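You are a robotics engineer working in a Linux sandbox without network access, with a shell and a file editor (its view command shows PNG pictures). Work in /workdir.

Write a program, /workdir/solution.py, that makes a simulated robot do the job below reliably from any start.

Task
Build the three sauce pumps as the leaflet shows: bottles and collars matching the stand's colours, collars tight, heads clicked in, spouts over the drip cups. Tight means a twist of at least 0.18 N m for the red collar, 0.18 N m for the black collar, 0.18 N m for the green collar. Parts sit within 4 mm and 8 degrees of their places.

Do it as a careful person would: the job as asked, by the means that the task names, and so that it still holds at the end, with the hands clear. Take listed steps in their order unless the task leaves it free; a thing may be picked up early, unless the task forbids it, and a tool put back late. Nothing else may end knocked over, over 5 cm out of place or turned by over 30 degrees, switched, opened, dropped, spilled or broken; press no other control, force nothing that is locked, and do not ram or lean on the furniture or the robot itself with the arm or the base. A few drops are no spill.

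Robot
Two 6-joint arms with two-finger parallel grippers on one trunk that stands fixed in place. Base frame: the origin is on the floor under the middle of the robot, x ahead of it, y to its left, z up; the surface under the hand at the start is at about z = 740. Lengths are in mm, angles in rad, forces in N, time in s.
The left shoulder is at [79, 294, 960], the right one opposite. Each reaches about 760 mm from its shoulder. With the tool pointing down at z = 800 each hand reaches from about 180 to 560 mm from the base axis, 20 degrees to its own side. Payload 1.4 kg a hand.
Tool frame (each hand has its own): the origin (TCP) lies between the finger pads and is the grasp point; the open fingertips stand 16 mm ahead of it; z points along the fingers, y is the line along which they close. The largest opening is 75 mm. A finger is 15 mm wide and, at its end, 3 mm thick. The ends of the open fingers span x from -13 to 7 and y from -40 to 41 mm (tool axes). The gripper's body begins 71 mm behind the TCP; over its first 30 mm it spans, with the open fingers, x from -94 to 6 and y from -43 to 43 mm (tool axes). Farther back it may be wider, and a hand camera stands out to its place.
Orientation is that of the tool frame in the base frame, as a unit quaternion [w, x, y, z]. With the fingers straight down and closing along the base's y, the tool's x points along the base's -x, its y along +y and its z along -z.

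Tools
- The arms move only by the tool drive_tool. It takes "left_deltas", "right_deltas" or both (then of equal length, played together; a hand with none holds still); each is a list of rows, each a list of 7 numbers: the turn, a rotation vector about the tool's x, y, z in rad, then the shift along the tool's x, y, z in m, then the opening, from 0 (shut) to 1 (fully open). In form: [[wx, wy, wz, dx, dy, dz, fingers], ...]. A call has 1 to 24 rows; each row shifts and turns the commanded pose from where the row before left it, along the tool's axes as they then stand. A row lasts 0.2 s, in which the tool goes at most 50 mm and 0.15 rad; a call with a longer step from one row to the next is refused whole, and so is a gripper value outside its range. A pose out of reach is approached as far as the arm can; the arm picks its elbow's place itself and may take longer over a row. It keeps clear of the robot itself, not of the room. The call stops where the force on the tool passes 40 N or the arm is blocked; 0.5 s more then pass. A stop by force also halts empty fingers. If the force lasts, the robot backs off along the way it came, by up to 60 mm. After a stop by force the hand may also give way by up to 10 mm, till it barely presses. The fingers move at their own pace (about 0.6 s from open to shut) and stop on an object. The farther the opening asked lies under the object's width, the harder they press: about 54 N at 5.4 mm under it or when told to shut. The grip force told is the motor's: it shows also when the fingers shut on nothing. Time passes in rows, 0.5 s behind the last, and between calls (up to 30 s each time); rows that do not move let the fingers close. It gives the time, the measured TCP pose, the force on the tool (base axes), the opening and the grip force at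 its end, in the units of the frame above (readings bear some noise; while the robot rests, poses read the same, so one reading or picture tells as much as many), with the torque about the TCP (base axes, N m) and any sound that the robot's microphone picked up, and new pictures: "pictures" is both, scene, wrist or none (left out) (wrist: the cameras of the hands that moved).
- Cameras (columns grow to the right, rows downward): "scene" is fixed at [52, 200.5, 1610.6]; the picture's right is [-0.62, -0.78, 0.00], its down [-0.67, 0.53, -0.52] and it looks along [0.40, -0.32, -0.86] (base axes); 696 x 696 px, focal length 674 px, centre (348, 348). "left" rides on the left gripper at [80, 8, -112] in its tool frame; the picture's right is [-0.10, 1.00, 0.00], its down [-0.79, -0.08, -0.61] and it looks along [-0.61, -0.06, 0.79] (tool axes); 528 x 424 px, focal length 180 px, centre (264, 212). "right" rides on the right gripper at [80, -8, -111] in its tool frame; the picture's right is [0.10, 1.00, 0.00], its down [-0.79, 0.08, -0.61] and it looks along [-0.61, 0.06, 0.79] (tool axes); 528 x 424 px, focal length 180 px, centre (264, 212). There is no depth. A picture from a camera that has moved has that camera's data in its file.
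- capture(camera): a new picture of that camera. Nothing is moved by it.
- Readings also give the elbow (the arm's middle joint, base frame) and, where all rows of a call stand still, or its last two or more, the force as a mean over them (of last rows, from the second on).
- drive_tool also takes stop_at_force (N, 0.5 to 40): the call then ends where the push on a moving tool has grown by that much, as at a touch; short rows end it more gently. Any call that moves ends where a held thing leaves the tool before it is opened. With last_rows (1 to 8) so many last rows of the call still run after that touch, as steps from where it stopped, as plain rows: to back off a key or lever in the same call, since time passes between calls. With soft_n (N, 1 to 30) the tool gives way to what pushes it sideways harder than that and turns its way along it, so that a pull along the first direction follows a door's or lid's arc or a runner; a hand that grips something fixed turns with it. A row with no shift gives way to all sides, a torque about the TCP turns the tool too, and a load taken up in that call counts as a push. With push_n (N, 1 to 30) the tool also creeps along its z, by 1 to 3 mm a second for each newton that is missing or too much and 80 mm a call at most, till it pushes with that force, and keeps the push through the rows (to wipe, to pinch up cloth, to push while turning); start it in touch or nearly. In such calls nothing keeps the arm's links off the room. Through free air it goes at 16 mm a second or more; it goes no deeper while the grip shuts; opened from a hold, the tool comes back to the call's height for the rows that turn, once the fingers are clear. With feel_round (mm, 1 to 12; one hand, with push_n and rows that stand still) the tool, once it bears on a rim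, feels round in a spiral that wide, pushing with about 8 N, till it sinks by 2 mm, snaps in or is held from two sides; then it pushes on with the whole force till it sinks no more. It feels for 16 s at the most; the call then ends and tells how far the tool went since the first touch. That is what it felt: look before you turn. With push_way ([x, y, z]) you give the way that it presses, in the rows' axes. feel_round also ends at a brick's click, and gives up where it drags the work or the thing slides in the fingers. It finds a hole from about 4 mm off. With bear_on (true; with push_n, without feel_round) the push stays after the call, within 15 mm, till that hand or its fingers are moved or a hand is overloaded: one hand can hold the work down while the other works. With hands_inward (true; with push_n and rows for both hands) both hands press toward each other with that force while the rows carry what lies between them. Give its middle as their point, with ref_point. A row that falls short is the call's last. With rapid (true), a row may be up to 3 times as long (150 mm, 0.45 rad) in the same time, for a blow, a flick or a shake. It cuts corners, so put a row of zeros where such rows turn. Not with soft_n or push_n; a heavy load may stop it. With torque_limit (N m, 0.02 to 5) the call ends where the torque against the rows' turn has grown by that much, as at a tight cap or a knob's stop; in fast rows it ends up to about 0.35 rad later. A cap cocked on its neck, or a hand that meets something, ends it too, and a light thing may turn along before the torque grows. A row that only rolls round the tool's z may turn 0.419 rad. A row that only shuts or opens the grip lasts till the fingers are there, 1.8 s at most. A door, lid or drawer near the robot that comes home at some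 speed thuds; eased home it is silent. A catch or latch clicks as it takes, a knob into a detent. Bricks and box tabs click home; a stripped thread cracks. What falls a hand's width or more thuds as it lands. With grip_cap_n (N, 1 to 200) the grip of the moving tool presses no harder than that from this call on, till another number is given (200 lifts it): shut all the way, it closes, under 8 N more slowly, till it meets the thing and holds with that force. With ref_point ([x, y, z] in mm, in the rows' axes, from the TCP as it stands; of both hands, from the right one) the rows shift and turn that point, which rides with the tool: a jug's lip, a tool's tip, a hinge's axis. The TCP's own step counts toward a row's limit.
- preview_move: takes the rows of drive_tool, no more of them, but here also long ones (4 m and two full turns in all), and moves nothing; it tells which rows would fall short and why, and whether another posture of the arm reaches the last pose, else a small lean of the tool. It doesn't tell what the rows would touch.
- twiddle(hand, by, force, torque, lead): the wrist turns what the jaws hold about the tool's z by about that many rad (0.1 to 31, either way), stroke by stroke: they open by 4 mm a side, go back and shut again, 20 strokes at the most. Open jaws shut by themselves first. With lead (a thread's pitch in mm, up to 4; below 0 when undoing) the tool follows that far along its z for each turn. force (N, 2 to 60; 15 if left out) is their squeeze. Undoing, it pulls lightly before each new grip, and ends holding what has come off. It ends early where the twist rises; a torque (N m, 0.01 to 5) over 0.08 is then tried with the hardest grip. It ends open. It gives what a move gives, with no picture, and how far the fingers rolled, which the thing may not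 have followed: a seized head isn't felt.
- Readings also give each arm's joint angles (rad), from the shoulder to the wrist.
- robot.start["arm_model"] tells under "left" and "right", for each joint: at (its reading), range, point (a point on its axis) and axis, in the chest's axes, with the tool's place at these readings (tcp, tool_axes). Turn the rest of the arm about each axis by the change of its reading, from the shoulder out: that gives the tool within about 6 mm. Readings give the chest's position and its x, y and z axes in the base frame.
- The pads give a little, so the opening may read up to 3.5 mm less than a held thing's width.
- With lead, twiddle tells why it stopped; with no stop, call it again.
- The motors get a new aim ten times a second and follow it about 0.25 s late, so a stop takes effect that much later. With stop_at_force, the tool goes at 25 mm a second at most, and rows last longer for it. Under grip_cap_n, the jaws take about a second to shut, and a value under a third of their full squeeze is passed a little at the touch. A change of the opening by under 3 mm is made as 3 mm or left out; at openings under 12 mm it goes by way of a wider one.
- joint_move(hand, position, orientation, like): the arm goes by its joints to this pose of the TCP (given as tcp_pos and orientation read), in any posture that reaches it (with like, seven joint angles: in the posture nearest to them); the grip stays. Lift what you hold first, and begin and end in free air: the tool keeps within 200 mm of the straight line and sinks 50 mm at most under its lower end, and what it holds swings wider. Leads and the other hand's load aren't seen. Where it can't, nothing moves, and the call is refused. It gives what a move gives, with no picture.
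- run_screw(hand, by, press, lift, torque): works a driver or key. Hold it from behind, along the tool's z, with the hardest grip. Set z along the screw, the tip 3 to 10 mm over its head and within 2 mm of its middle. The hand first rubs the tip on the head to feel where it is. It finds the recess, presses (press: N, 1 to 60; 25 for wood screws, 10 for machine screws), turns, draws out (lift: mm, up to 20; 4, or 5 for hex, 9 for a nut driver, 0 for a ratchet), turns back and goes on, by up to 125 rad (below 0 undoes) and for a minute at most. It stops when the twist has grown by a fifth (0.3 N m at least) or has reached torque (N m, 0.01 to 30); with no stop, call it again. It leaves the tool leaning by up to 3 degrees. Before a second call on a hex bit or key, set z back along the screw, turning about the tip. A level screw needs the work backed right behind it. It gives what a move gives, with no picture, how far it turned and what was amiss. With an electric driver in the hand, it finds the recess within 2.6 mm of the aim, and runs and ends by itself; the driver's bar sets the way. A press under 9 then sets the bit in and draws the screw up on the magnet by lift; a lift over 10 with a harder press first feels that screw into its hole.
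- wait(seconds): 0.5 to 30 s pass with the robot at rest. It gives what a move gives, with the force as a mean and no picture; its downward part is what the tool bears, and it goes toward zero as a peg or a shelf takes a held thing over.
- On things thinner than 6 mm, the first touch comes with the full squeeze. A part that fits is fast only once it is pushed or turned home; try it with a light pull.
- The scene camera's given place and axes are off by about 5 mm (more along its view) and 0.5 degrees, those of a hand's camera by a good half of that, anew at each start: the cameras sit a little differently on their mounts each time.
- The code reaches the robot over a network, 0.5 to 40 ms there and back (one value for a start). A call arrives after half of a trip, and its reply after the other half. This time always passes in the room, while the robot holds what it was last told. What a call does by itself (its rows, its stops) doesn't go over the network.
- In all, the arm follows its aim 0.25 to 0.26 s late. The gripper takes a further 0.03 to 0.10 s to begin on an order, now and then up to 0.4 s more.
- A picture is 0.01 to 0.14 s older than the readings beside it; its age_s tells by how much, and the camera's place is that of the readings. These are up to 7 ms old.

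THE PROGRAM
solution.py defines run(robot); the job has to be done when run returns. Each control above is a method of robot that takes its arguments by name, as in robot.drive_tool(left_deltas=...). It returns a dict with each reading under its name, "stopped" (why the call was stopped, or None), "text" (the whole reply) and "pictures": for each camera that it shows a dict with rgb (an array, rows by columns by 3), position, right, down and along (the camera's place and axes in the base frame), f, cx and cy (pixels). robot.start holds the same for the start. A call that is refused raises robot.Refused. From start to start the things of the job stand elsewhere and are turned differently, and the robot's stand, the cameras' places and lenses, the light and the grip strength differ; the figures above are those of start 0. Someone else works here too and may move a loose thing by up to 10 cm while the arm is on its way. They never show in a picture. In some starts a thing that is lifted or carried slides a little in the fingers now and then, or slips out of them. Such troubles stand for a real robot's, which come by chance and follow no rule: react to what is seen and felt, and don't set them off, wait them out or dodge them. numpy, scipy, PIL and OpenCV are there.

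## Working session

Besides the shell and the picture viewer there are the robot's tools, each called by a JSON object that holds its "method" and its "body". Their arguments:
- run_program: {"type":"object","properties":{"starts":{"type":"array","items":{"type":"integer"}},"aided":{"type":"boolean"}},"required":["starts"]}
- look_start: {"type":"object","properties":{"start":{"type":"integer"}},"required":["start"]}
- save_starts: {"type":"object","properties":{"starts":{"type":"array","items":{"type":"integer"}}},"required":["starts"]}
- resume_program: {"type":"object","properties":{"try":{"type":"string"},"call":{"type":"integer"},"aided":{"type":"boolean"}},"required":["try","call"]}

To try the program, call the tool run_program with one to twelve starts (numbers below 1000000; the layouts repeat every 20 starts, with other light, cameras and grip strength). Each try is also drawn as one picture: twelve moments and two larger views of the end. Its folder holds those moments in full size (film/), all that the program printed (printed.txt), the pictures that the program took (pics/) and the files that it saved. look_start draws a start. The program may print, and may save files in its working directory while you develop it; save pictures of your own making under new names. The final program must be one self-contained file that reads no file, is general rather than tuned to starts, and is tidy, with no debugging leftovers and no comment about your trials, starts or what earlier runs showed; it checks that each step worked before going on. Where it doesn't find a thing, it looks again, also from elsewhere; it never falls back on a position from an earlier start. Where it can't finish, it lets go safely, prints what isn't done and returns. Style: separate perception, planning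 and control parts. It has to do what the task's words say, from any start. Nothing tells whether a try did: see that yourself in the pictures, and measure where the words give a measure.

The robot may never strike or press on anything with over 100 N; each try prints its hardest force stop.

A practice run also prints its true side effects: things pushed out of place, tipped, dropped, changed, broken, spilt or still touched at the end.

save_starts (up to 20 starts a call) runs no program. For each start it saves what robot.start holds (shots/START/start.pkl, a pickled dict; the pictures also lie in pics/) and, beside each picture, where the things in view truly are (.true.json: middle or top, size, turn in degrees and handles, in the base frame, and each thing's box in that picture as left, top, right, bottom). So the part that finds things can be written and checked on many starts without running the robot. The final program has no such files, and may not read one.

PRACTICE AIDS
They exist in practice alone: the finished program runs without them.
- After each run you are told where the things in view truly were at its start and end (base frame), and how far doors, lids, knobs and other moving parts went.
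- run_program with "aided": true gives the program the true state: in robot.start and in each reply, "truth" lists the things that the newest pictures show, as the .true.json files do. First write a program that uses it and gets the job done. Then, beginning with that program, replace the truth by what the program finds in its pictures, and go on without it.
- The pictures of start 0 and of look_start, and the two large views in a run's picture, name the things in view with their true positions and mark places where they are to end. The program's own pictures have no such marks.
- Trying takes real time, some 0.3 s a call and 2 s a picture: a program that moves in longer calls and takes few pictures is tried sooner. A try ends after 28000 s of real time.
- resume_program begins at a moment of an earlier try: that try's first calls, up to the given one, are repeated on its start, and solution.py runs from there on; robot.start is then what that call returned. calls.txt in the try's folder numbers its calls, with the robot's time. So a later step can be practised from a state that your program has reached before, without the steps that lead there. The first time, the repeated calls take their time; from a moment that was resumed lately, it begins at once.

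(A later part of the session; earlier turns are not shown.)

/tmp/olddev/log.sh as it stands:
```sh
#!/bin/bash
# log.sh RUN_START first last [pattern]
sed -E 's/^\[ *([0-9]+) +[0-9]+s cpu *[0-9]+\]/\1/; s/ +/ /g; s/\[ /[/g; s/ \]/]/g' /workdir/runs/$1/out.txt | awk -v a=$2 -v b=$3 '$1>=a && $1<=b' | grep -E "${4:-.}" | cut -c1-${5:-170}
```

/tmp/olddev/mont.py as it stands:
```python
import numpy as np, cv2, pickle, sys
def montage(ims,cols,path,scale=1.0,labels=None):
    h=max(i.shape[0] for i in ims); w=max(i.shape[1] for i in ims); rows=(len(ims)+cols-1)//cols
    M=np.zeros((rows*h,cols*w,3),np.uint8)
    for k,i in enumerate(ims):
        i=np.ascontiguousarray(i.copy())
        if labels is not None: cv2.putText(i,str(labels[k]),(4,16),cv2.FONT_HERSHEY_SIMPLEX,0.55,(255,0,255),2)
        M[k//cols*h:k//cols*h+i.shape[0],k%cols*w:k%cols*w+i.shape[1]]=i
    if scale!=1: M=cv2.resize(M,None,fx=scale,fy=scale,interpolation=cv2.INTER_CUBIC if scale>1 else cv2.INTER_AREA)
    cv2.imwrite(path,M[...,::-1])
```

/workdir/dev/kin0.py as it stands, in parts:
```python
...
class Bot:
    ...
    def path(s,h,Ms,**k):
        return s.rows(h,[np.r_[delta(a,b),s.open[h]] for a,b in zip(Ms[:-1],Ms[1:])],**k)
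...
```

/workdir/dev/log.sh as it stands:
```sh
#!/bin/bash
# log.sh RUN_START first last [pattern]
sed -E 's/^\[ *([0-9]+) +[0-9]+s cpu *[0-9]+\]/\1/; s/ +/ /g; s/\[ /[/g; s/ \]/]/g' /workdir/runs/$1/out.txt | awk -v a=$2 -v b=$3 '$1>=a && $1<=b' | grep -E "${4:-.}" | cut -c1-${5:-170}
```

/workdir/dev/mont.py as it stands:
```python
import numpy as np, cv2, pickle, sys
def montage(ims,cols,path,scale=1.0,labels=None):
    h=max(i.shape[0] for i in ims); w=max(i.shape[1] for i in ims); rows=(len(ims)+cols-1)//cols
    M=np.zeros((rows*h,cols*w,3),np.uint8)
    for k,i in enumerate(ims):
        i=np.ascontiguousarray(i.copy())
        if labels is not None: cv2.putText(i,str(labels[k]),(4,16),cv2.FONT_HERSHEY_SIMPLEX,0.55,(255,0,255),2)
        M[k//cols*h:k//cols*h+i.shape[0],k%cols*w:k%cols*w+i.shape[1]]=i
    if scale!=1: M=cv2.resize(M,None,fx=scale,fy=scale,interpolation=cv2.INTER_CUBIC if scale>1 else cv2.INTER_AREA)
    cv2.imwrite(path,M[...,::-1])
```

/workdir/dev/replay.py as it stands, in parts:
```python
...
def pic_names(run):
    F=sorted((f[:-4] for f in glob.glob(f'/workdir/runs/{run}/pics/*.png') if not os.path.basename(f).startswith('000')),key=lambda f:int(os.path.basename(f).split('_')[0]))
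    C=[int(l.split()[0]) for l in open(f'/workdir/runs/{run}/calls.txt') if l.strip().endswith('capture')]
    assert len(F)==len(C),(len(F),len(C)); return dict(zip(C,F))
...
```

```bash
cd /workdir && cat dev/replay.py dev/slip_replay.py; grep -n "def sample_held" -A25 dev/dbg.py; ls runs/053_start247 runs/053_start247/held | head -30
```

```text
"rebuild located views of earlier runs"
import sys; sys.path[:0]=['/workdir/src','/workdir/dev']
import dbg,glob,os,re,json,pickle,gzip,time
from m_job import *
from dv import draw,around,crop
from mont import montage
dbg.P=lambda *a:None
import e_world,f_detect,f_track
for m in (e_world,f_detect,f_track): m.P=lambda *a:None; m.snap=lambda *a,**k:None
def lines(run): return [(int(l[1:5]),' '.join(l.split(']',1)[1].split())) for l in open(f'/workdir/runs/{run}/out.txt') if l.startswith('[')]
def cps(run): return sorted(int(os.path.basename(f)[:-4]) for f in glob.glob(f'/workdir/runs/{run}/cp/*.pkl'))
def job_at(run,call): return dbg.restore(f'/workdir/runs/{run}/cp/{max(c for c in cps(run) if c<=call)}.pkl')
ArmState.clarity=0.7
import functools
@functools.cache
def pic_names(run):
    F=sorted((f[:-4] for f in glob.glob(f'/workdir/runs/{run}/pics/*.png') if not os.path.basename(f).startswith('000')),key=lambda f:int(os.path.basename(f).split('_')[0]))
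    C=[int(l.split()[0]) for l in open(f'/workdir/runs/{run}/calls.txt') if l.strip().endswith('capture')]
    assert len(F)==len(C),(len(F),len(C)); return dict(zip(C,F))
def picture(run,call,cam):
    f=pic_names(run)[call]; assert cam in f; p=json.load(open(f+'.json')); p['rgb']=cv2.imread(f+'.png')[...,::-1].copy(); return p
def put_arm(job,run,call,arm,opening):
    p=picture(run,call,arm.name)
    if not hasattr(arm,'nominal'):
        s=int(run.split('start')[1]); st=pickle.load(open(f'/workdir/shots/{s%20}/start.pkl','rb'))
        arm.nominal=inverse(reading_pose(st,arm.name))@picture_pose(st['pictures'][arm.name])
    arm.q=arm.chain.inverse((picture_pose(p)@inverse(arm.nominal))[None])[0][0]; arm.opening=opening
    return p
def view_at(job,run,call,arm,opening,unsure=()):
    p=put_arm(job,run,call,arm,opening); arm.model.wander=None
    return hand_view(job.world,arm,p,unsure)
def dump(obj,path):
    import b_models as m
    K=dbg.kinds()
    class Pk(pickle.Pickler):
        def persistent_id(s,o):
            if isinstance(o,m.Kind): return ('k',str(o))
            if isinstance(o,m.Shape):
                for n,k in K.items():
                    if k.shape is o: return ('s',n)
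                for n,k in enumerate([*m.GRIPPER.fingers,m.GRIPPER.palm,m.GRIPPER.camera]):
                    if k is o: return ('g',n)
    with gzip.open(path,'wb',compresslevel=1) as f: Pk(f).dump((obj,0))
load=dbg.restore
"replays take + in-hand checks: slip_replay.py kinds(comma) run-patterns..."
from replay import *
import f_track,collections
want=sys.argv[1].split(','); log=[]; f_track.P=lambda *a:log.append(a); N=collections.Counter(); F=collections.Counter(); S=collections.defaultdict(list)
for r in sorted(sum((glob.glob(f'/workdir/runs/{p}*') for p in sys.argv[2:]),[])):
    run=os.path.basename(r); L=lines(run); C=cps(run)
    for i,(c,t) in enumerate(L):
        if not(t.startswith('TASK') and t.endswith('place')) or c not in C or not any(k in t for k in want): continue
        T=L[i+1:i+40]
        m=re.search(r'PLAN take.*?\[(.*?)\] \S+ (\w)\(.*?w(\d+)',T[0][1])
        if not m: continue
        mid=np.array(m.group(1).split(),float); first=lambda p:next(((k,s) for k,s in T if s.startswith(p)),(9999,''))
        c1,c2,(c3,shut)=first('truth')[0],first('at grip')[0],first('shut')
        if max(c1,c2,c3)==9999 or any(s.startswith(('SETBACK','PLAN')) for k,s in T[1:] if k<=c3): continue
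        slips=[k for k,s in T if s.startswith('slip?')][:2]
        if len(slips)<2 or any(s.startswith(('SETBACK','TASK')) for k,s in T if k<slips[-1]): continue
        job=job_at(run,c); w=job.world; part=min(w.parts,key=lambda p:norm(p.middle-mid)); arm=w.arms[m.group(2)=='r']
        if norm(part.middle-mid)>1: continue
        w.other(arm).q=HOME; op=float(shut.split()[1])
        try:
            refit_resting(w,part,[view_at(job,run,c1,arm,int(m.group(3))+12,[part])],4*DEG,2.5,lookalikes(part))
            refit_resting(w,part,[view_at(job,run,c2,arm,int(m.group(3))+12,[part])])
            put_arm(job,run,c3+1,arm,op); ih=inverse(arm.tool)@part.pose
            a=ih[:3,2]; s=np.clip(-(ih[:3,3]-(-1,0,6))@a,2,part.shape.corners[:,2].max()-2); site=on_axis(s)
            if abs(a[1])<0.15: ih=turned(ih,rot_between(a,unit(a*(1,0,1))),apply(ih,site))
            arm.held,arm.site,arm.in_hand=part,site,shift(-apply(ih,site)[1]*EY)@ih
            def look(k):
                v=view_at(job,run,k,arm,op); part.pose=arm.tool@arm.in_hand; return v
            refit_held(w,arm,look(c3+1)); N[part.kind.name]+=1
            for k in slips:
                v=look(k); before=arm.in_hand; log.clear(); slid=notice_slip(w,arm,v); S[part.kind.name].append(log[0][2])
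                if slid:
                    F[part.kind.name]+=1; print(run,k,part.kind,np.round(log[0][1:],2),pose_step(before@shift(site),arm.in_hand@shift(site))*D6,'was flagged' if glob.glob(f'{r}/dbg/{k:04d}*slipped*') else '',flush=True)
        except (KeyError,AssertionError) as e: pass
for k in N: print(k,N[k],'flagged',F[k],'firm',np.percentile(S[k],[5,25,50,75]))
79:def sample_held(hands,arm,view,tag='bring'):
80-    import e_world
81-    W=hands.world; other=W.other(arm)
82-    pics=[hands.control.picture('scene'),hands.control.picture(other.name)]
83-    R=STATE['robot']; os.makedirs('held',exist_ok=True)
84-    truth=[t for c,L in R.truths[-3:] for t in L]
85-    dump((W,arm,view,[{k:v for k,v in p.items()} for p in pics],truth,tag),f"held/{STATE['calls']}.pkl")
runs/053_start247:
calls.txt
cp
dbg
film
film.png
out.txt
pics
printed.txt
replies.txt
solution.pyls: cannot access 'runs/053_start247/held': No such file or directory
```

```bash
cd /workdir && dev/log.sh 053_start243 0 570 "SCRAMBLE|found|SETBACK|FAINT|STOCK|PLAN take|struck|tow " 170 | tail -75
```

```text
56 found head [-73.1 -200.6 10.27] up -0.0 [22.42 7.12] 458 | true-est [0.1 -0.4 -0.27] tilt 90 (est 90) yaw -121.0 age 0
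56 found head [-142.94 -104.74 7.5] up -0.0 [19.1 5.82] 408 | true-est [-0.06 -0.26 -0.5] tilt 90 (est 90) yaw -124.0 age 4
56 found head [-38.28 -393.12 -0.12] up -0.0 [16.71 6.06] 444 | true-est [-0.72 0.12 0.12] tilt 90 (est 90) yaw 172.0 age 0
56 found tube [187.46 -100.65 1.8] up 0.12 [13.22 5.35] 483 | true-est [-1.46 0.65 -0.8] tilt 83 (est 83) yaw -167.0 age 0
56 found tube [159.07 -311.15 11.59] up 0.13 [11.39 4.61] 394 | true-est [0.93 2.15 -3.59] tilt 78 (est 82) yaw -147.0 age 0
56 found spring [-79.77 -45.74 17.96] up 1.0 [21.71 6.23] 215 | true-est [-0.23 -0.26 0.04] tilt 0 (est 0) yaw 123.0 age 4
56 found spring [-124.64 -368.58 7.6] up 1.0 [18.71 4.89] 187 | true-est [-0.36 0.58 0.4] tilt 0 (est 0) yaw -30.0 age 0
56 found spring [178.4 -246.15 7.93] up -1.0 [14.78 3.83] 137 | true-est [-0.4 0.15 0.07] tilt 0 (est 180) yaw 101.0 age 0
56 FAINT tube tube spring missing
87 found tube [186.92 -100.53 1.59] up 0.12 [14.26 5.51] 532 | true-est [-0.92 0.53 -0.59] tilt 83 (est 83) yaw -167.0 age 0
87 found tube [159.99 -309.09 9.22] up 0.2 [10.91 4.15] 450 | true-est [0.01 0.09 -1.22] tilt 78 (est 78) yaw -147.0 age 0
87 found spring [178.26 -245.97 7.8] up 1.0 [19.32 5.03] 192 | true-est [-0.26 -0.03 0.2] tilt 0 (est 0) yaw 101.0 age 0
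87 STOCK missing
87 PLAN take head [-73.1 -200.6 10.27] 3.55 r(-72,-163,25 w28 tilt26) r(-140,-245,27 w28 tilt26)
102 SCRAMBLE head to [-110.41 -221.78 11.89] up 0.0
107 PLAN take tube [159.99 -309.09 9.22] 4.21 r(126,-269,25 w21 tilt60) r(48,-274,116 w21 tilt71)
124 SCRAMBLE tube to [55.06 -266.01 62.68] up 1.0
128 PLAN take spring [-124.64 -368.58 7.6] 1.29 r(-125,-366,20 w14 tilt30) r(65,-390,22 w14 tilt30)
144 SCRAMBLE spring to [66.97 -390.77 10.] up 1.0
149 PLAN take drip cup [-181.65 37.07 0.08] 0.17 l(-183,37,12 w45 tilt0) l(-166,34,24 w45 tilt0)
164 SCRAMBLE drip cup to [-165.63 32.73 12.] up 1.0
169 PLAN take head [-38.28 -393.12 -0.12] 2.48 r(-12,-400,10 w10 tilt17) r(8,-332,22 w10 tilt15)
184 SCRAMBLE head to [9.08 -360.84 15.87] up -0.0
189 PLAN take tube [-93.92 -282.96 12.23] 5.77 r(-128,-326,28 w21 tilt32) r(169,-387,16 w21 tilt58)
209 SCRAMBLE tube to [172.94 -331.47 3.82] up 0.13
214 PLAN take drip cup [-0.92 162.99 10.22] 0.33 l(-1,163,22 w45 tilt10) l(-104,57,24 w45 tilt10)
231 SCRAMBLE drip cup to [-104.17 56.36 12.] up 1.0
236 PLAN take red collar [-173.84 215.02 4.59] 0.34 l(-175,215,13 w41 tilt2) l(-170,214,18 w41 tilt20)
242 SETBACK stopped in row 2 (left hand): the force on the tool passed its limit at 44 N (the readings are from after the stop); the commanded pose is now the measured on
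257 struck out green bottle [-63.98 348.82 52.12]
257 found green bottle [-93.28 277.2 52.48] up 1.0 [19.82 6.08] 343 | true-est [-0.72 0.8 -0.48] tilt 0 (est 0) yaw -167.0 age 0
257 FAINT missing
257 PLAN take head [-142.94 -104.74 7.5] 2.83 r(-142,-79,36 w18 tilt14) r(-152,-114,39 w18 tilt0)
261 PLAN take head [-143.57 -106.05 9.98] 2.47 r(-167,-108,18 w8 tilt24) r(-182,-86,26 w8 tilt23)
276 SCRAMBLE head to [-181.93 -109.02 15.86] up -0.0
280 PLAN take spring [-79.77 -45.74 17.96] 2.65 r(-80,-54,34 w14 tilt50) r(83,-238,36 w14 tilt50)
295 SCRAMBLE spring to [92.04 -237.11 20.] up 1.0
299 PLAN take green collar [-170.95 284.96 4.67] 1.07 l(-174,286,16 w41 tilt20) l(-71,152,22 w41 tilt0)
304 PLAN take green collar [-170.88 284.36 3.58] 1.29 l(-175,285,17 w41 tilt20) l(-72,151,24 w41 tilt0)
319 SCRAMBLE green collar to [-71.64 151.44 10.] up 1.0
324 PLAN take black collar [41.13 276.94 8.01] 1.25 l(41,280,19 w41 tilt20) l(-6,185,21 w41 tilt20)
341 SCRAMBLE black collar to [-4.57 187.13 10.] up 1.0
417 found green bottle [-93.45 276.67 52.41] up 1.0 [19.24 5.68] 586 | true-est [0.45 1.33 -0.41] tilt 0 (est 0) yaw -167.0 age 0
417 found red bottle [84.97 194.68 52.16] up 1.0 [21.09 6.61] 502 | true-est [0.03 0.32 -0.16] tilt 0 (est 0) yaw 170.0 age 0
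417 found black bottle [202.25 344.65 42.03] up 1.0 [21.28 6.89] 445 | true-est [-0.25 1.35 -0.03] tilt 0 (est 0) yaw 162.0 age 0
417 found drip cup [-142.75 118.61 10.3] up 1.0 [22.62 7.21] 253 | true-est [-0.25 0.39 -0.3] tilt 0 (est 0) yaw -151.0 age 0
417 found drip cup [-104.07 55.07 10.51] up 1.0 [19.76 5.79] 257 | true-est [0.07 0.93 -0.51] tilt 0 (est 0) yaw -176.0 age 4
417 found drip cup [-169.91 31.47 6.62] up 0.91 [17.97 6.25] 262 | true-est [-0.09 0.53 -0.62] tilt 23 (est 25) yaw 80.0 age 0
417 found red collar [-173.58 214.64 4.33] up 0.95 [18.86 7.11] 340 | true-est [-0.42 0.36 -0.33] tilt 18 (est 19) yaw 61.0 age 0
417 found black collar [-3.5 186.97 7.96] up 1.0 [21.38 6.62] 371 | true-est [-0.5 0.03 0.04] tilt 0 (est 0) yaw -88.0 age 0
417 found green collar [-70.89 152.09 8.54] up 1.0 [24.76 8.63] 322 | true-est [-0.11 0.91 -0.54] tilt 0 (est 0) yaw 158.0 age 0
417 found tube [17.78 -271.57 12.33] up 0.12 [22.85 7.54] 572 | true-est [1.22 0.57 -0.33] tilt 82 (est 83) yaw -72.0 age 0
417 found head [-110.34 -220.52 10.23] up 0.0 [22.77 7.71] 452 | true-est [0.34 0.52 -0.23] tilt 90 (est 90) yaw 9.0 age 0
417 found head [9.03 -364.82 6.22] up -0.01 [20.37 6.87] 372 | true-est [0.97 -0.18 -1.22] tilt 90 (est 90) yaw -81.0 age 0
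417 found tube [190.24 -328.47 1.98] up 0.13 [16.74 5.92] 358 | true-est [-1.24 0.47 0.02] tilt 82 (est 83) yaw 17.0 age 0
417 found tube [187.59 -100.54 1.71] up 0.12 [13.44 5.52] 437 | true-est [-1.59 0.54 -0.71] tilt 83 (est 83) yaw -167.0 age 0
417 found spring [92.1 -236.92 18.15] up 1.0 [20.32 5.74] 176 | true-est [-0.1 -0.08 -0.15] tilt 0 (est 0) yaw 39.0 age 0
417 found spring [67.84 -392.99 7.61] up 1.0 [17.34 4.25] 204 | true-est [0.16 0.99 0.39] tilt 0 (est 0) yaw 16.0 age 0
417 found spring [177.35 -246.05 7.98] up -1.0 [16.28 4.48] 147 | true-est [0.65 0.05 0.02] tilt 0 (est 180) yaw 101.0 age 0
417 FAINT tube missing head
433 found tube [186.86 -100.53 1.45] up 0.13 [14.93 5.88] 473 | true-est [-0.86 0.53 -0.45] tilt 83 (est 83) yaw -167.0 age 0
433 STOCK missing head
433 PLAN take drip cup [-142.75 118.61 10.3] 0.0 l(-144,118,22 w45 tilt0) l(7,310,22 w45 tilt0)
458 PLAN take drip cup [-169.91 31.47 6.62] 0.11 r(-174,31,18 w45 tilt25) r(-121,-328,22 w45 tilt0)
486 PLAN take red collar [-173.58 214.64 4.33] 1.04 l(-175,213,16 w41 tilt12) l(-125,-27,19 w41 tilt20)
521 tow [-155. 0. 0.] [0.12 0.51 0.59]
523 tow [-155. 0. 0.] [9.6 0.7 -0.8]
525 tow [-155. 0. 0.] [13.3 2.2 -0.9]
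527 tow [-144.32 -1.04 0.] [12.9 2.4 -2.6]
529 tow [-130.52 -2.25 0.] [13.9 -0.4 -4.1]
531 tow [-118.69 -5.94 0.] [14.8 -1.6 -4.3]
533 tow [-101.14 -7.17 0.] [7.9 -0.5 -2.]
535 tow [-89.05 -8.75 0.] [9. -0.6 -4.6]
541 PLAN take tube [239.92 -68.91 1.45] 3.84 r(243,-118,16 w21 tilt48) r(-92,-160,30 w21 tilt3)
568 PLAN take drip cup [-120.94 -327.91 10.06] 0.16 r(-121,-328,22 w45 tilt20) r(-11,-80,30 w45 tilt20)
```

```bash
cd /workdir && cat src/k_looking.py; cat dev/pics.py
```

```text
from j_control import *

# ======================================================================================================================
# Control: looking
# ======================================================================================================================

WORK_LOW, WORK_HIGH = np.array([-232.0, -470, -9]), np.array([262.0, 450, 135])
STRAY = np.array([70.0, 80, 0])
ROOM_LOW, ROOM_HIGH = np.array([-260.0, -560, -6]), np.array([330.0, 660, 230])


def grid_over(low, high, step=40.0):
    x, y = np.meshgrid(np.arange(low[0], high[0] + 1, step), np.arange(low[1], high[1] + 1, step))
    return np.stack([x, y, 0 * x + 10], -1).reshape(-1, 3)


class Lookout:
    """Takes pictures, moving the hands for them where need be, and brings the world's record in line with them."""

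    def __init__(self, control, random):
        self.control, self.world, self.random = control, control.world, random
        self.last_view = {}

    def look(self, arm, *unsure):
        """A hand camera's view, located by what rests in it, the unsure parts aside.

        If it is far from what the readings say, the arm may not be at rest yet, or the board have been pushed.
        """
        for last_try in (False, True):
            expected = arm.tool
            view = self.last_view[arm] = hand_view(self.world, arm, self.control.picture(arm.name), unsure)
            P('  look' if view.located else 'NOT LOCATED', arm.name[0], view.fit.count, view.fit.support, pose_step(expected, arm.tool) * D6)  #dbg
            if last_try or view.located and gap_between(expected, arm.tool)[0] < 5.5:
                return view
            self.control.rest(arm, 3)
            self.look_from_above()

    def glance(self, arm):
        """A hand camera's view, placed by the readings alone."""
        return View(self.control.picture(arm.name), arm.tool @ arm.mount,
                    GRIPPER.bodies(inverse(arm.mount), arm.opening)[:3])

    def look_from_above(self):
        view = scene_view(self.world, self.control.picture("scene"))
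        follow_board(self.world, view)
        return view

    def find_mount(self, arm):
        pictures, openings = [], []
        for width in (MAX_OPENING, 25):
            self.control.set_fingers(arm, width)
            self.control.rest(arm)
            pictures.append(self.control.picture(arm.name))
            openings.append(arm.opening)
        arm.mount = fit_mount(arm, pictures, openings).pose

    def look_around(self, points, count, heights=(160, 240), arms=None, earlier=()):
        """Views of these points from new sides, by whichever hand gets the better ones."""
        views, bodies = [], self.world.bodies()

        def seen_from(view):
            quality = sight_quality(view, points, view.pose, view.covered(view.robot, 8))
            return view.eye, quality * in_sight(bodies, view.eye, points)

        seen = [seen_from(view) for view in earlier]
        for _ in range(count):
            options = []
            for arm in arms or self.world.arms:
                looks = plan_look(self.world, arm, self.last_view[arm], points, seen, heights, self.random)
                options += [(gain * (0.6 if is_parked(arm) else 1), arm, q) for q, gain in looks]
            for _, arm, q in sorted(options, key=lambda option: -option[0])[:8]:
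                try:
                    self.control.go(arm, q)
                except Setback:
                    continue
                view = self.look(arm)
                seen.append(seen_from(view))
                if view.located:
                    views.append(view)
                break
        return views

    def survey(self):
        """Calibrates the arms and finds the leaflet, the heaps and the parts."""
        world, (left, right) = self.world, self.world.arms
        first = scene_view(world, self.control.robot.start["pictures"]["scene"])
        locate_scene_camera(world, first)
        behind = Shape(UNKNOWN).box((BOARD_HALF[0] + 30, -600, TABLE_Z), (400, 600, 300)).finish()
        beside = Shape(UNKNOWN).box((-300, BOARD_HALF[1] + 70, TABLE_Z), (400, 700, 190)).finish()
        world.unseen = [Body(behind, np.eye(4)), Body(beside, np.eye(4))]
        views = []
        for arm in world.arms:
            self.find_mount(arm)
            views.append(self.look(arm))
        views, points = [view for view in views if view.located], grid_over(WORK_LOW + 40, WORK_HIGH - 30)
        views += self.look_around(points[points[:, 1] > 80], 6, (190, 260), [left], views)
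        views += self.look_around(points[points[:, 1] < 200], 2, (190, 260), [right], views)
        views += self.look_around(points[points[:, 1] < 200], 7, (150, 230), [right], views)
        self.control.park(right)
        views.append(scene_view(world, self.control.picture("scene")))
        locate_scene_camera(world, views[-1])
        first.pose = world.scene_pose
        leaflet = find_leaflet(views + [first])
        world.obstacles, world.unseen = ([leaflet], []) if leaflet else ([], world.unseen[:1])
        find_missing(world, views, WORK_LOW, WORK_HIGH, ["bottle"])
        world.obstacles += find_heaps(world, views + [first], ROOM_LOW, ROOM_HIGH)
        P('SURVEY leaflet', leaflet and leaflet.pose[:3, 3])  #dbg
        self.take_stock(views, points, WORK_LOW, WORK_HIGH, True)

    def take_stock(self, views, points, low, high, whole):
        """Finds the missing parts between two corners, which enclose the whole room or some of it.

        A part that shows only faintly, or one that is nowhere, calls for more views of it and of these points.
        """
        world = self.world
        find_missing(world, views, low, high)
        faint = [part for part in world.parts if part.faint]
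        P('FAINT', *[part.kind for part in faint], 'missing', *world.missing())  #dbg
        for part in faint:
            views += self.look_around(part.middle + 20 * STAR, 2, (110, 200), earlier=views)
        if faint or whole and world.missing():
            views += self.look_around(points, 5 if whole else 1, (110, 200), earlier=views)
            world.parts = [part for part in world.parts if part not in faint]
            find_missing(world, views, low, high)
            P('STOCK missing', *world.missing())  #dbg
        for part in world.parts:
            part.faint = False

    def search(self, place=None):
        """Takes stock anew of the parts about a place, or of all."""
        low, high = WORK_LOW - STRAY, WORK_HIGH + STRAY + self.world.board_shift() * EX
        points = grid_over(low + 80, high - 60)
        if place is not None:
            low, high = np.maximum(place - (160, 160, 400), low), np.minimum(place + (160, 160, 400), high)
            points = grid_over(low + 40, high - 30, 30)
        self.look_from_above()
        views = self.look_around(points, 14 if place is None else 5, (130, 230))
        for arm in self.world.arms:
            self.control.park(arm)
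        views.append(self.look_from_above())
        check_loose_parts(self.world, views, low, high + 50 * EZ)
        check_pumps(self.world, views)
        check_springs(self.world, views)
        self.take_stock(views, points, low, high + 50 * EZ, place is None)
        recognise_seated(self.world)
        P('SEARCHED', place, 'missing', *self.world.missing())  #dbg
import sys,glob,os,re; sys.path.insert(0,'/workdir/dev')
from mont import montage
import cv2
run,a,b,cols=sys.argv[1],int(sys.argv[2]),int(sys.argv[3]),int(sys.argv[4]); flt=sys.argv[5] if len(sys.argv)>5 else ''
F=sorted([f for f in glob.glob(f'/workdir/runs/{run}/pics/*{flt}.png') if a<=int(os.path.basename(f).split('_')[0])<=b],key=lambda f:int(os.path.basename(f).split('_')[0]))
ims=[cv2.imread(f)[...,::-1] for f in F]; ims=[cv2.resize(i[60:484,84:612],(528,424)) if i.shape[0]>500 else i for i in ims]
montage(ims,cols,'/workdir/pics/m.png',float(sys.argv[6]) if len(sys.argv)>6 else min(1,1500/528/cols),[os.path.basename(f)[:-4] for f in F]); print(len(F))
```

```bash
cd /workdir && ls runs/053_start243/dbg | sed -n 1,400p | awk -F_ '$1>=354 && $1<=440' | head; cat dev/det.py | head -50; sed -n 1,78p dev/dbg.py
```

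```text
0437_052_refit.jpg
0440_053_refit.jpg
from plan import *
from cache import world
from dv import truth
np.set_printoptions(precision=2,suppress=True,linewidth=200)
def fixed(s):
    V=world(s)
    for v in V.views:
        for b in v.robot:
            if not hasattr(b.shape,'screens') or not hasattr(b.shape,'ridges'): b.shape.screens=getattr(b.shape,'screens',[]); b.shape.finish()
        v.grain=grain_of(v.rgb); v.gain=white_balance(v.rgb); v.near_hand=v.covered(v.own_hand,2)
    return V
def run(s):
    V=fixed(s); W=World(V.base_pose); W.arms=V.arms; views=V.views[1:]; W.obstacles=[find_leaflet(V.views)]; T=truth(s); out=[]; t0=time.time()
    find_missing(W,views,WORK_LOW,WORK_HIGH,['bottle']); W.obstacles+=find_heaps(W,V.views,ROOM_LOW,ROOM_HIGH); find_missing(W,views,WORK_LOW,WORK_HIGH)
    for k in set(W.missing()): out.append(f'{s:2d} MISSING {k}; rejected '+'; '.join(f'{p.kind} {p.middle.round(0)} {p.debug[0]:.2f} {p.debug[1]:.2f}' for p in [p for p in W.rejected if p.kind.material==k.material][:3]))
    for p in W.parts:
        c=[x for x in T if p.kind.name.split()[-1] in x['name'] and p.kind.colour in x['name']]
        x=min(c,key=lambda x:norm(x['centre']-p.middle)) if c else None
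        tilt=np.degrees(angle_between(p.pose[:3,2],EZ)); err=norm(x['centre']-p.middle) if x else 99
        if p.kind==SPRING: tilt=min(tilt,180-tilt)
        if (err<3 and abs(tilt-x['tilt'])<6) or (err>40 and p.debug[0]>1.6 and (len(c)<3 and p.kind.colour=='' or not c)): continue
        out.append(f"{s:2d} {str(p.kind):13s} {p.middle.round(0)} tilt {tilt:4.0f} | err {err:5.1f} tilt {x['tilt'] if x else -1:3d} of {len(c)} | merit {p.debug[0]:.2f} sup {p.debug[1]:.2f} n {p.debug[2]}")
    pickle.dump([(str(p.kind),p.pose) for p in W.parts]+[('obstacles',W.obstacles)],open(f'/workdir/cache/p{s}.pkl','wb'))
    return '\n'.join(out)
if __name__=='__main__':
    from multiprocessing import Pool
    with Pool(2) as PP:
        for o in PP.imap(run,[int(a) for a in sys.argv[1:]] or range(20)): o and print(o,flush=True)
"debug helpers for runs"
import pickle,time,os,sys,json
import numpy as np, cv2
np.set_printoptions(precision=1,suppress=True,linewidth=220)
STATE=dict(out=None,calls=0,time=0,n=0)
def P(*a):
    if STATE['out'] is None: STATE['out']=open('out.txt','a')
    print(f"[{STATE['calls']:4d} {STATE['time']:5.0f}s cpu{time.process_time():4.0f}]",*[round(float(x),2) if isinstance(x,(float,np.floating)) else x for x in a],file=STATE['out'],flush=True)
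class Counting:
    def __init__(s,robot): s._r=robot; s.last=robot.start; s.truths=[(0,robot.start['truth'])] if robot.start.get('truth') else []; STATE['robot']=s
    def __getattr__(s,k):
        v=getattr(s._r,k)
        if not callable(v) or k=='Refused': return v
        def f(**kw):
            STATE['calls']+=1; r=v(**kw); STATE['time']=r.get('time',STATE['time'])
            if k=='capture' and r.get('truth'): s.truths=s.truths[-25:]+[(STATE['calls'],r['truth'])]
            if k!='capture':
                s.last=r
                with open('replies.txt','a') as o: print(STATE['calls'],k,{a:b for a,b in kw.items() if 'deltas' not in a},'|',' '.join(l for l in r['text'].split('\n') if not l.startswith(('left_','right_','chest','time'))),file=o)
            return r
        return f
def snap(view,bodies,scene,tag,centre=None,half=70,sc=4):
    from dv import draw,around
    os.makedirs('dbg',exist_ok=True); STATE['n']+=1
    box=around(view,centre,half) if centre is not None else None
    im=draw(view,bodies,scene,sc=sc if box else 1.2,box=box,gamma=.75,r=14)
    cv2.putText(im,f"{STATE['calls']} {tag}",(4,16),0,.5,(255,255,0),1,cv2.LINE_AA)
    cv2.imwrite(f"dbg/{STATE['calls']:04d}_{STATE['n']:03d}_{tag.replace(' ','_')}.jpg",im[...,::-1])
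D6=np.repeat([57.3,1],3)
def start_number():
    import re; m=re.search(r'start(\d+)',os.getcwd()); return int(m.group(1)) if m else 0
def describe(h):
    t=h.tool; return f"{h.arm.name[0]}({t[0,3]:.0f},{t[1,3]:.0f},{t[2,3]:.0f} w{h.width:.0f} tilt{np.degrees(np.arccos(np.clip(-t[2,2],-1,1))):.0f})"
def tell_truth(p):
    R=STATE.get('robot')
    if R is None or not R.truths: return ''
    from dv import board0
    B=board0(start_number()); T=[(c,t) for c,L in R.truths for t in L if p.kind.name.split()[-1] in t['name'] and p.kind.colour in t['name']]
    last=[x for x in T if x[0]==R.truths[-1][0] and np.linalg.norm(x[1]['centre']-B-p.middle)<25]
    c,t=min(last or T[::-1],key=lambda x:np.linalg.norm(x[1]['centre']-B-p.middle),default=(0,None))
    return '' if t is None else f"| true-est {np.array(t['centre'])-B-p.middle} tilt {t['tilt']} (est {np.degrees(np.arccos(np.clip(p.pose[2,2],-1,1))):.0f}) yaw {t.get('yaw')} age {STATE['calls']-c}"
def kinds():
    import b_models as m
    return {str(k):k for k in m.KIT}
def checkpoint(job,task):
    import b_models as m
    K=kinds()
    class Pk(pickle.Pickler):
        def persistent_id(s,o):
            if isinstance(o,m.Kind): return ('k',str(o))
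            if isinstance(o,m.Shape):
                for n,k in K.items():
                    if k.shape is o: return ('s',n)
                for n,k in enumerate([*m.GRIPPER.fingers,m.GRIPPER.palm,m.GRIPPER.camera]):
                    if k is o: return ('g',n)
            if isinstance(o,Counting): return ('r','')
    job.control.reply={k:v for k,v in job.control.reply.items() if k!='pictures'}
    os.makedirs('cp',exist_ok=True)
    import gzip
    with gzip.open(f"cp/{STATE['calls']}.pkl",'wb',compresslevel=1) as f: Pk(f).dump((job,STATE['calls']))
def restore(path,R=None):
    import b_models as m, gzip
    K=kinds()
    class U(pickle.Unpickler):
        def persistent_load(s,i): return R if i[0]=='r' else K[i[1]] if i[0]=='k' else K[i[1]].shape if i[0]=='s' else [*m.GRIPPER.fingers,m.GRIPPER.palm,m.GRIPPER.camera][i[1]]
    job,STATE['calls']=U(gzip.open(path,'rb')).load(); return job
def dump(obj,path):
    import b_models as m, gzip
    K=kinds()
    class Pk(pickle.Pickler):
        def persistent_id(s,o):
            if isinstance(o,m.Kind): return ('k',str(o))
            if isinstance(o,m.Shape):
                for n,k in K.items():
                    if k.shape is o: return ('s',n)
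                for n,k in enumerate([*m.GRIPPER.fingers,m.GRIPPER.palm,m.GRIPPER.camera]):
                    if k is o: return ('g',n)
    with gzip.open(path,'wb',compresslevel=1) as f: Pk(f).dump((obj,0))
```

```bash
cd /workdir && cat > dev/calls_pics.py <<'E'
"calls_pics.py RUN first last cols [camera] [scale]: raw pictures by call number"
from replay import *
run,a,b,cols=sys.argv[1],*map(int,sys.argv[2:5]); cam=sys.argv[5] if len(sys.argv)>5 else ''
F=[(c,f) for c,f in pic_names(run).items() if a<=c<=b and cam in os.path.basename(f)]
ims=[cv2.imread(f+'.png')[...,::-1] for c,f in F]
if cam!='scene': ims=[i[100:524,84:612] if i.shape[0]>500 else i for i in ims]
montage(ims,cols,'/workdir/pics/m.png',float(sys.argv[6]) if len(sys.argv)>6 else min(1.5,1560/ims[0].shape[1]/cols),[str(c) for c,f in F]); print(len(F))
E
python dev/calls_pics.py 053_start243 354 417 4 right
```

```text
15
```

View /workdir/pics/m.png

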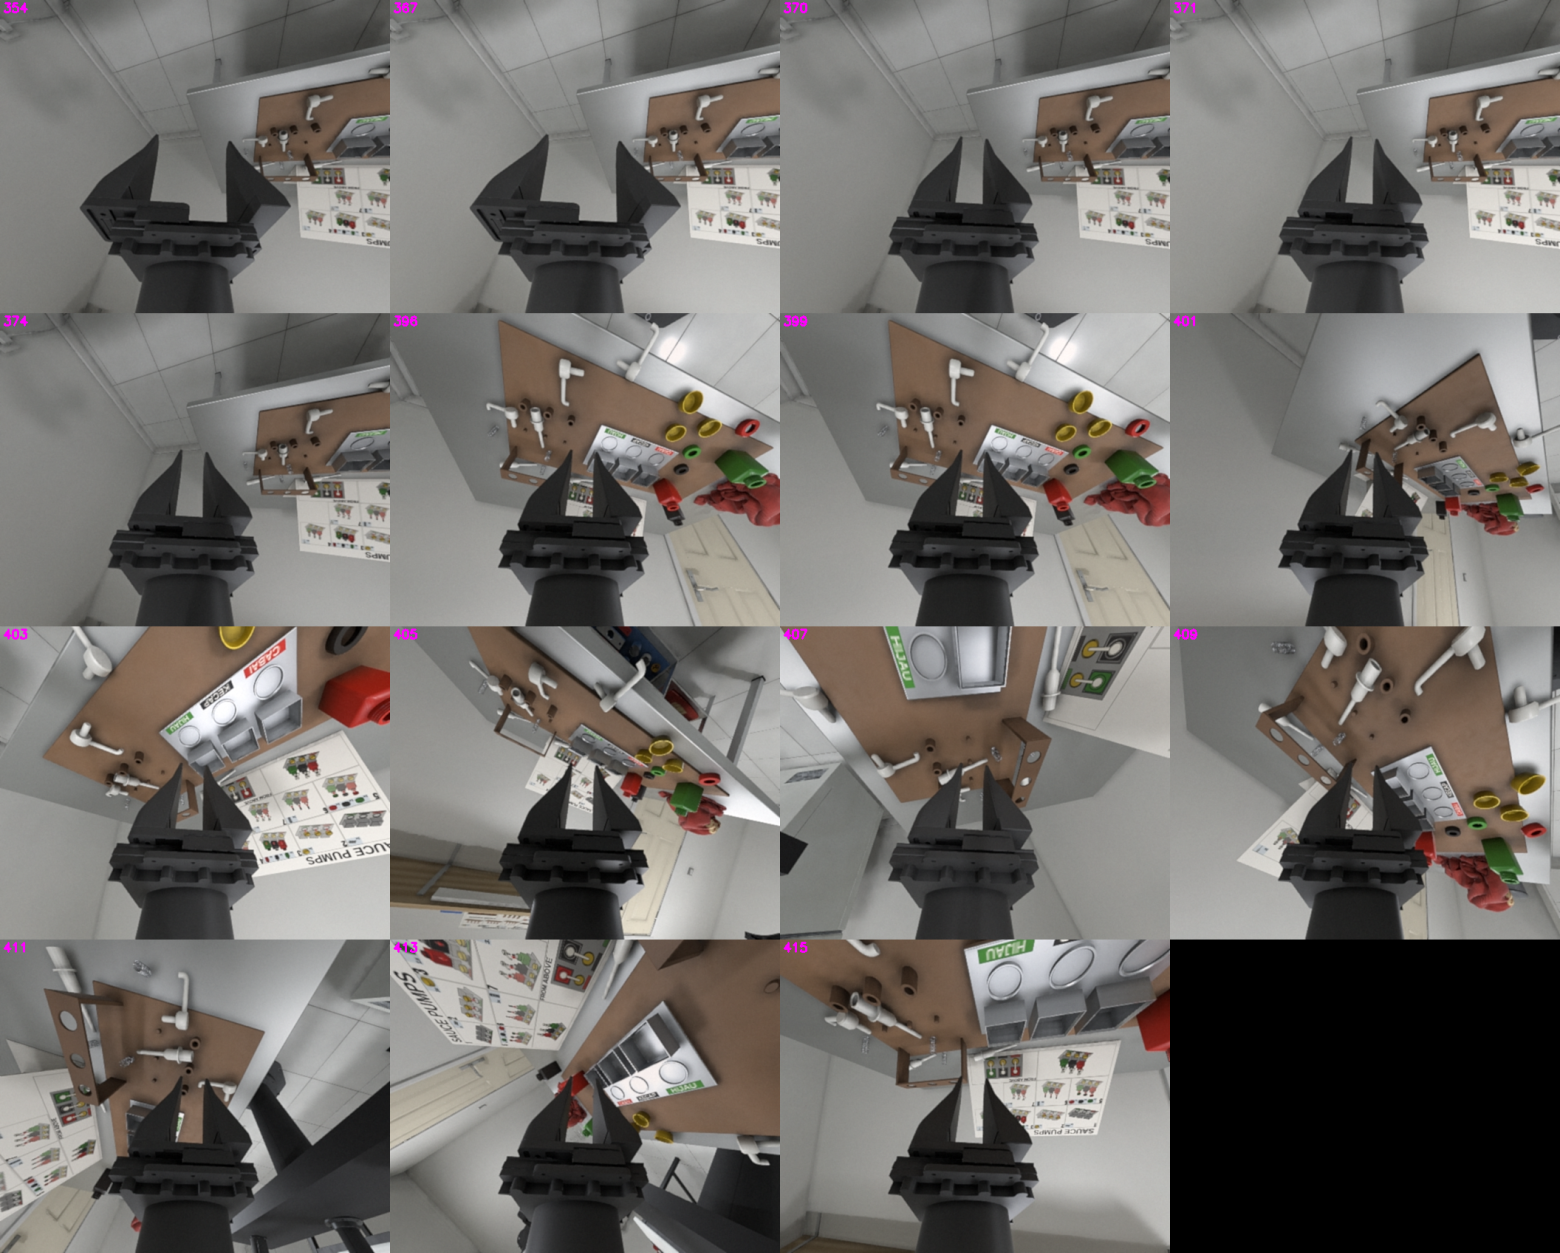

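```bash
cd /workdir && cat src/e_world.py; cat dev/dv.py | head -70
```

```text
from d_vision import *
from dbg import P, D6, snap, tell_truth, describe, checkpoint, sample_held  #dbg

# ======================================================================================================================
# Perception: what is known of the room, and where the hands' cameras are in it
# ======================================================================================================================


class World:
    """unseen holds room that is shunned till it has been looked at, and doubted the places where a part was not.

    first_place is the pose at which the board lay at the start.
    """

    def __init__(self, base_pose):
        self.base_pose = base_pose
        self.arms = [ArmState(name, base_pose) for name in ("left", "right")]
        self.parts, self.obstacles, self.unseen, self.doubted = [], [], [], []
        self.scene_pose, self.first_place = None, np.eye(4)
        self.rejected = []  #dbg

    def bodies(self, without=()):
        """All that rests in the room."""
        held = [arm.held for arm in self.arms]
        return FIXTURE + self.obstacles + [p for p in self.parts if p not in held and p not in without]

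    def all_but(self, *parts):
        """Everything else that may hide these parts, held things too."""
        return FIXTURE + self.obstacles + [p for p in self.parts if p not in parts]

    def other(self, arm):
        return self.arms[1 - self.arms.index(arm)]

    def missing(self):
        return list((Counter(KIT) - Counter(part.kind for part in self.parts)).elements())

    def loose(self):
        return [body for body in self.bodies() if isinstance(body, Part) and body.station is None]

    def seated(self, name, colour):
        return next((part for part in self.parts if part.kind.name == name and part.station == colour), None)

    def stack(self, name, colour):
        """The parts of a pump that guide the named one, the foremost first."""
        return [self.seated(guide, colour) for guide in FITTINGS[name].guides]

    def spot(self, name, colour, level):
        """The point at a level on the axis along which the named part goes in."""
        for guide in self.stack(name, colour)[:1]:
            return apply(guide.pose, on_axis(level - guide.pose[2, 3]))
        return np.array([RING_X if name == CUP.name else POCKET_X, STATION_Y[colour], level])

    def board_shift(self, point=RACK_MIDDLE):
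        """How far a point of the board has come from its first place."""
        return norm(apply(self.first_place, point) - point)

    def forget(self, part):
        self.parts.remove(part)
        self.doubted.append(part.middle)


def fit_mount(arm, pictures, openings):
    """Finds where the hand's camera sits from the outlines of the fingers."""
    views = [View(picture, arm.mount) for picture in pictures]

    def measure(pose, about):
        pairs = []
        for view, opening in zip(views, openings):
            view.pose, bodies = pose, GRIPPER.bodies(np.eye(4), opening)[:3]
            edges = Edges(view, bodies[:2], bodies)
            pairs.append((edges, -edges.jacobian(about)))
        return pairs

    return fit_pose(arm.mount, np.zeros(3), spread(0.1 * DEG, 1.5), measure, (5, 3, 2, 1, 0.7))


def hand_view(world, arm, picture, unsure=()):
    """A hand camera's picture with its true pose, found from what rests in it; the arm's calibration learns from it."""
    tool_in_camera = inverse(arm.mount)
    guess, pivot = arm.tool @ arm.mount, tool_in_camera[:3, 3]
    view = View(picture, guess, GRIPPER.bodies(tool_in_camera, arm.opening)[:3], world.other(arm).bodies())
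    scene, doubt = world.bodies(), arm.model.doubt(arm.q)
    if arm.held:
        scene = scene + [Body(arm.held.shape, arm.tool @ arm.in_hand)]
    blur = view.focal * (np.sqrt(doubt.diagonal()[:3].max()) + np.sqrt(doubt.diagonal()[3:].max()) / 300)
    marks = FIXTURE if len(Edges(view, FIXTURE, scene)) > 350 else world.bodies(unsure)
    fit = fit_camera(view, marks, scene, doubt, (2.5, 1.2, 0.7), pivot) if blur < 3.5 else Fit(guess, None)
    if fit.support < 0.45:
        first, view.pose = fit, guess
        search_camera(view, 4 * doubt, pivot)
        fit = max(first, fit_camera(view, marks, scene, doubt, COARSE, pivot), key=lambda f: f.support)
    view.located = fit.support > 0.33 and fit.count > 25
    view.pose = fit.pose if view.located else guess
    view.fit = fit  #dbg
    if view.located:
        arm.saw_tool_at(view.pose @ tool_in_camera, fit.information / 4 + np.linalg.inv(spread(0.1, 100)))
        arm.clarity += 0.15 * (fit.support - arm.clarity)
    return view


def scene_view(world, picture):
    view = View(picture, world.base_pose @ picture_pose(picture) if world.scene_pose is None else world.scene_pose)
    view.others = [body for arm in world.arms for body in arm.bodies()]
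    return view


def locate_scene_camera(world, view):
    world.scene_pose = fit_camera(view, FIXTURE, world.bodies(), spread(0.03, 15), (8, 4, 2, 1, 0.7)).pose


def follow_board(world, view):
    """The board is loose. If the fixed camera shows it pushed, all that does not ride on it gets its new place."""
    others = world.obstacles + world.parts

    def fit(turn, way, widths):
        covariance = np.diag(np.square([1e-5, 1e-5, turn, way, way, 1e-3]))
        return fit_body([view], FIXTURE[0], others, covariance, widths, along=FIXTURE[1:])

    still, pushed = fit(1e-5, 1e-3, (1,)), fit(0.05, 20, (14, 7, 3, 1.5, 1))
    if pushed.support < max(0.3, still.support + 0.08):
        return
    back = inverse(pushed.pose)
    P('BOARD MOVED', pose_step(np.eye(4), pushed.pose) * D6, still.support, pushed.support)  #dbg
    view.pose = world.scene_pose = back @ world.scene_pose
    world.first_place = back @ world.first_place
    for body in world.obstacles + world.unseen + [part for part in world.loose() if ground(part.middle) < 0]:
        body.pose = back @ body.pose
    for arm in world.arms:
        arm.model.move_frame(back)
        arm.seen_miss = np.zeros(6)
"dev helpers"
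import sys; sys.path+=['/workdir/src','/workdir/dev'] if any('/snap/' in p for p in sys.path) else []; sys.path[:0]=[] if '/workdir/src' in sys.path else ['/workdir/src','/workdir/dev']
import pickle,time,json,glob,os
from d_vision import *
from mont import montage
np.set_printoptions(precision=2,suppress=True,linewidth=200)
OFFS=pickle.load(open('/workdir/dev/g3.pkl','rb'))[1]
def board0(s): return np.array([490+OFFS[s%20][0],-190+OFFS[s%20][1],750.])
def start(s): return pickle.load(open(f'/workdir/shots/{s}/start.pkl','rb'))
def crop(view,sc,box,gamma=1):
    x0,y0,x1,y1=box if box is not None else (0,0,*view.size)
    M=np.array([[sc,0,(0.5-x0)*sc-0.5],[0,sc,(0.5-y0)*sc-0.5]],float)
    im=view.rgb if gamma==1 else (255*(view.rgb/255.)**gamma).astype(np.uint8)
    return cv2.warpAffine(im,M,(int((x1-x0)*sc),int((y1-y0)*sc)),flags=cv2.INTER_CUBIC),M
def draw(view,bodies,scene,sc=2,box=None,col=(0,255,255),gamma=1,r=16):
    im,M=crop(view,sc,box,gamma)
    if bodies:
        e=Edges(view,bodies,scene)
        for p,t in zip(e.pixels@M[:,:2].T+M[:,2],e.telling): cv2.circle(im,tuple((p*16).round().astype(int)),r,col if t else (255,0,255),-1,cv2.LINE_AA,4)
    return im
def around(view,p,half):
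    uv,z=view.project(np.asarray(p,float)); return (uv[0]-half,uv[1]-half,uv[0]+half,uv[1]+half)
def truth(s):
    th={}
    for c in ['scene','left','right']:
        for t in json.load(open(f'/workdir/shots/{s%20}/pics/000_{c}.true.json'))['things']: th[(t['name'],tuple(t['centre']))]=t
    return [dict(t,centre=np.array(t['centre'])-board0(s)) for t in th.values()]
def read_pose(r,h):
    o=r[h+'_orientation']; return frame(Rotation.from_quat([o[1],o[2],o[3],o[0]]).as_matrix(),r[h+'_tcp_pos'])
def read_joints(r,h): return np.delete(r[h+'_joint angles'],2)
SIDE={'left':1,'right':-1}
```

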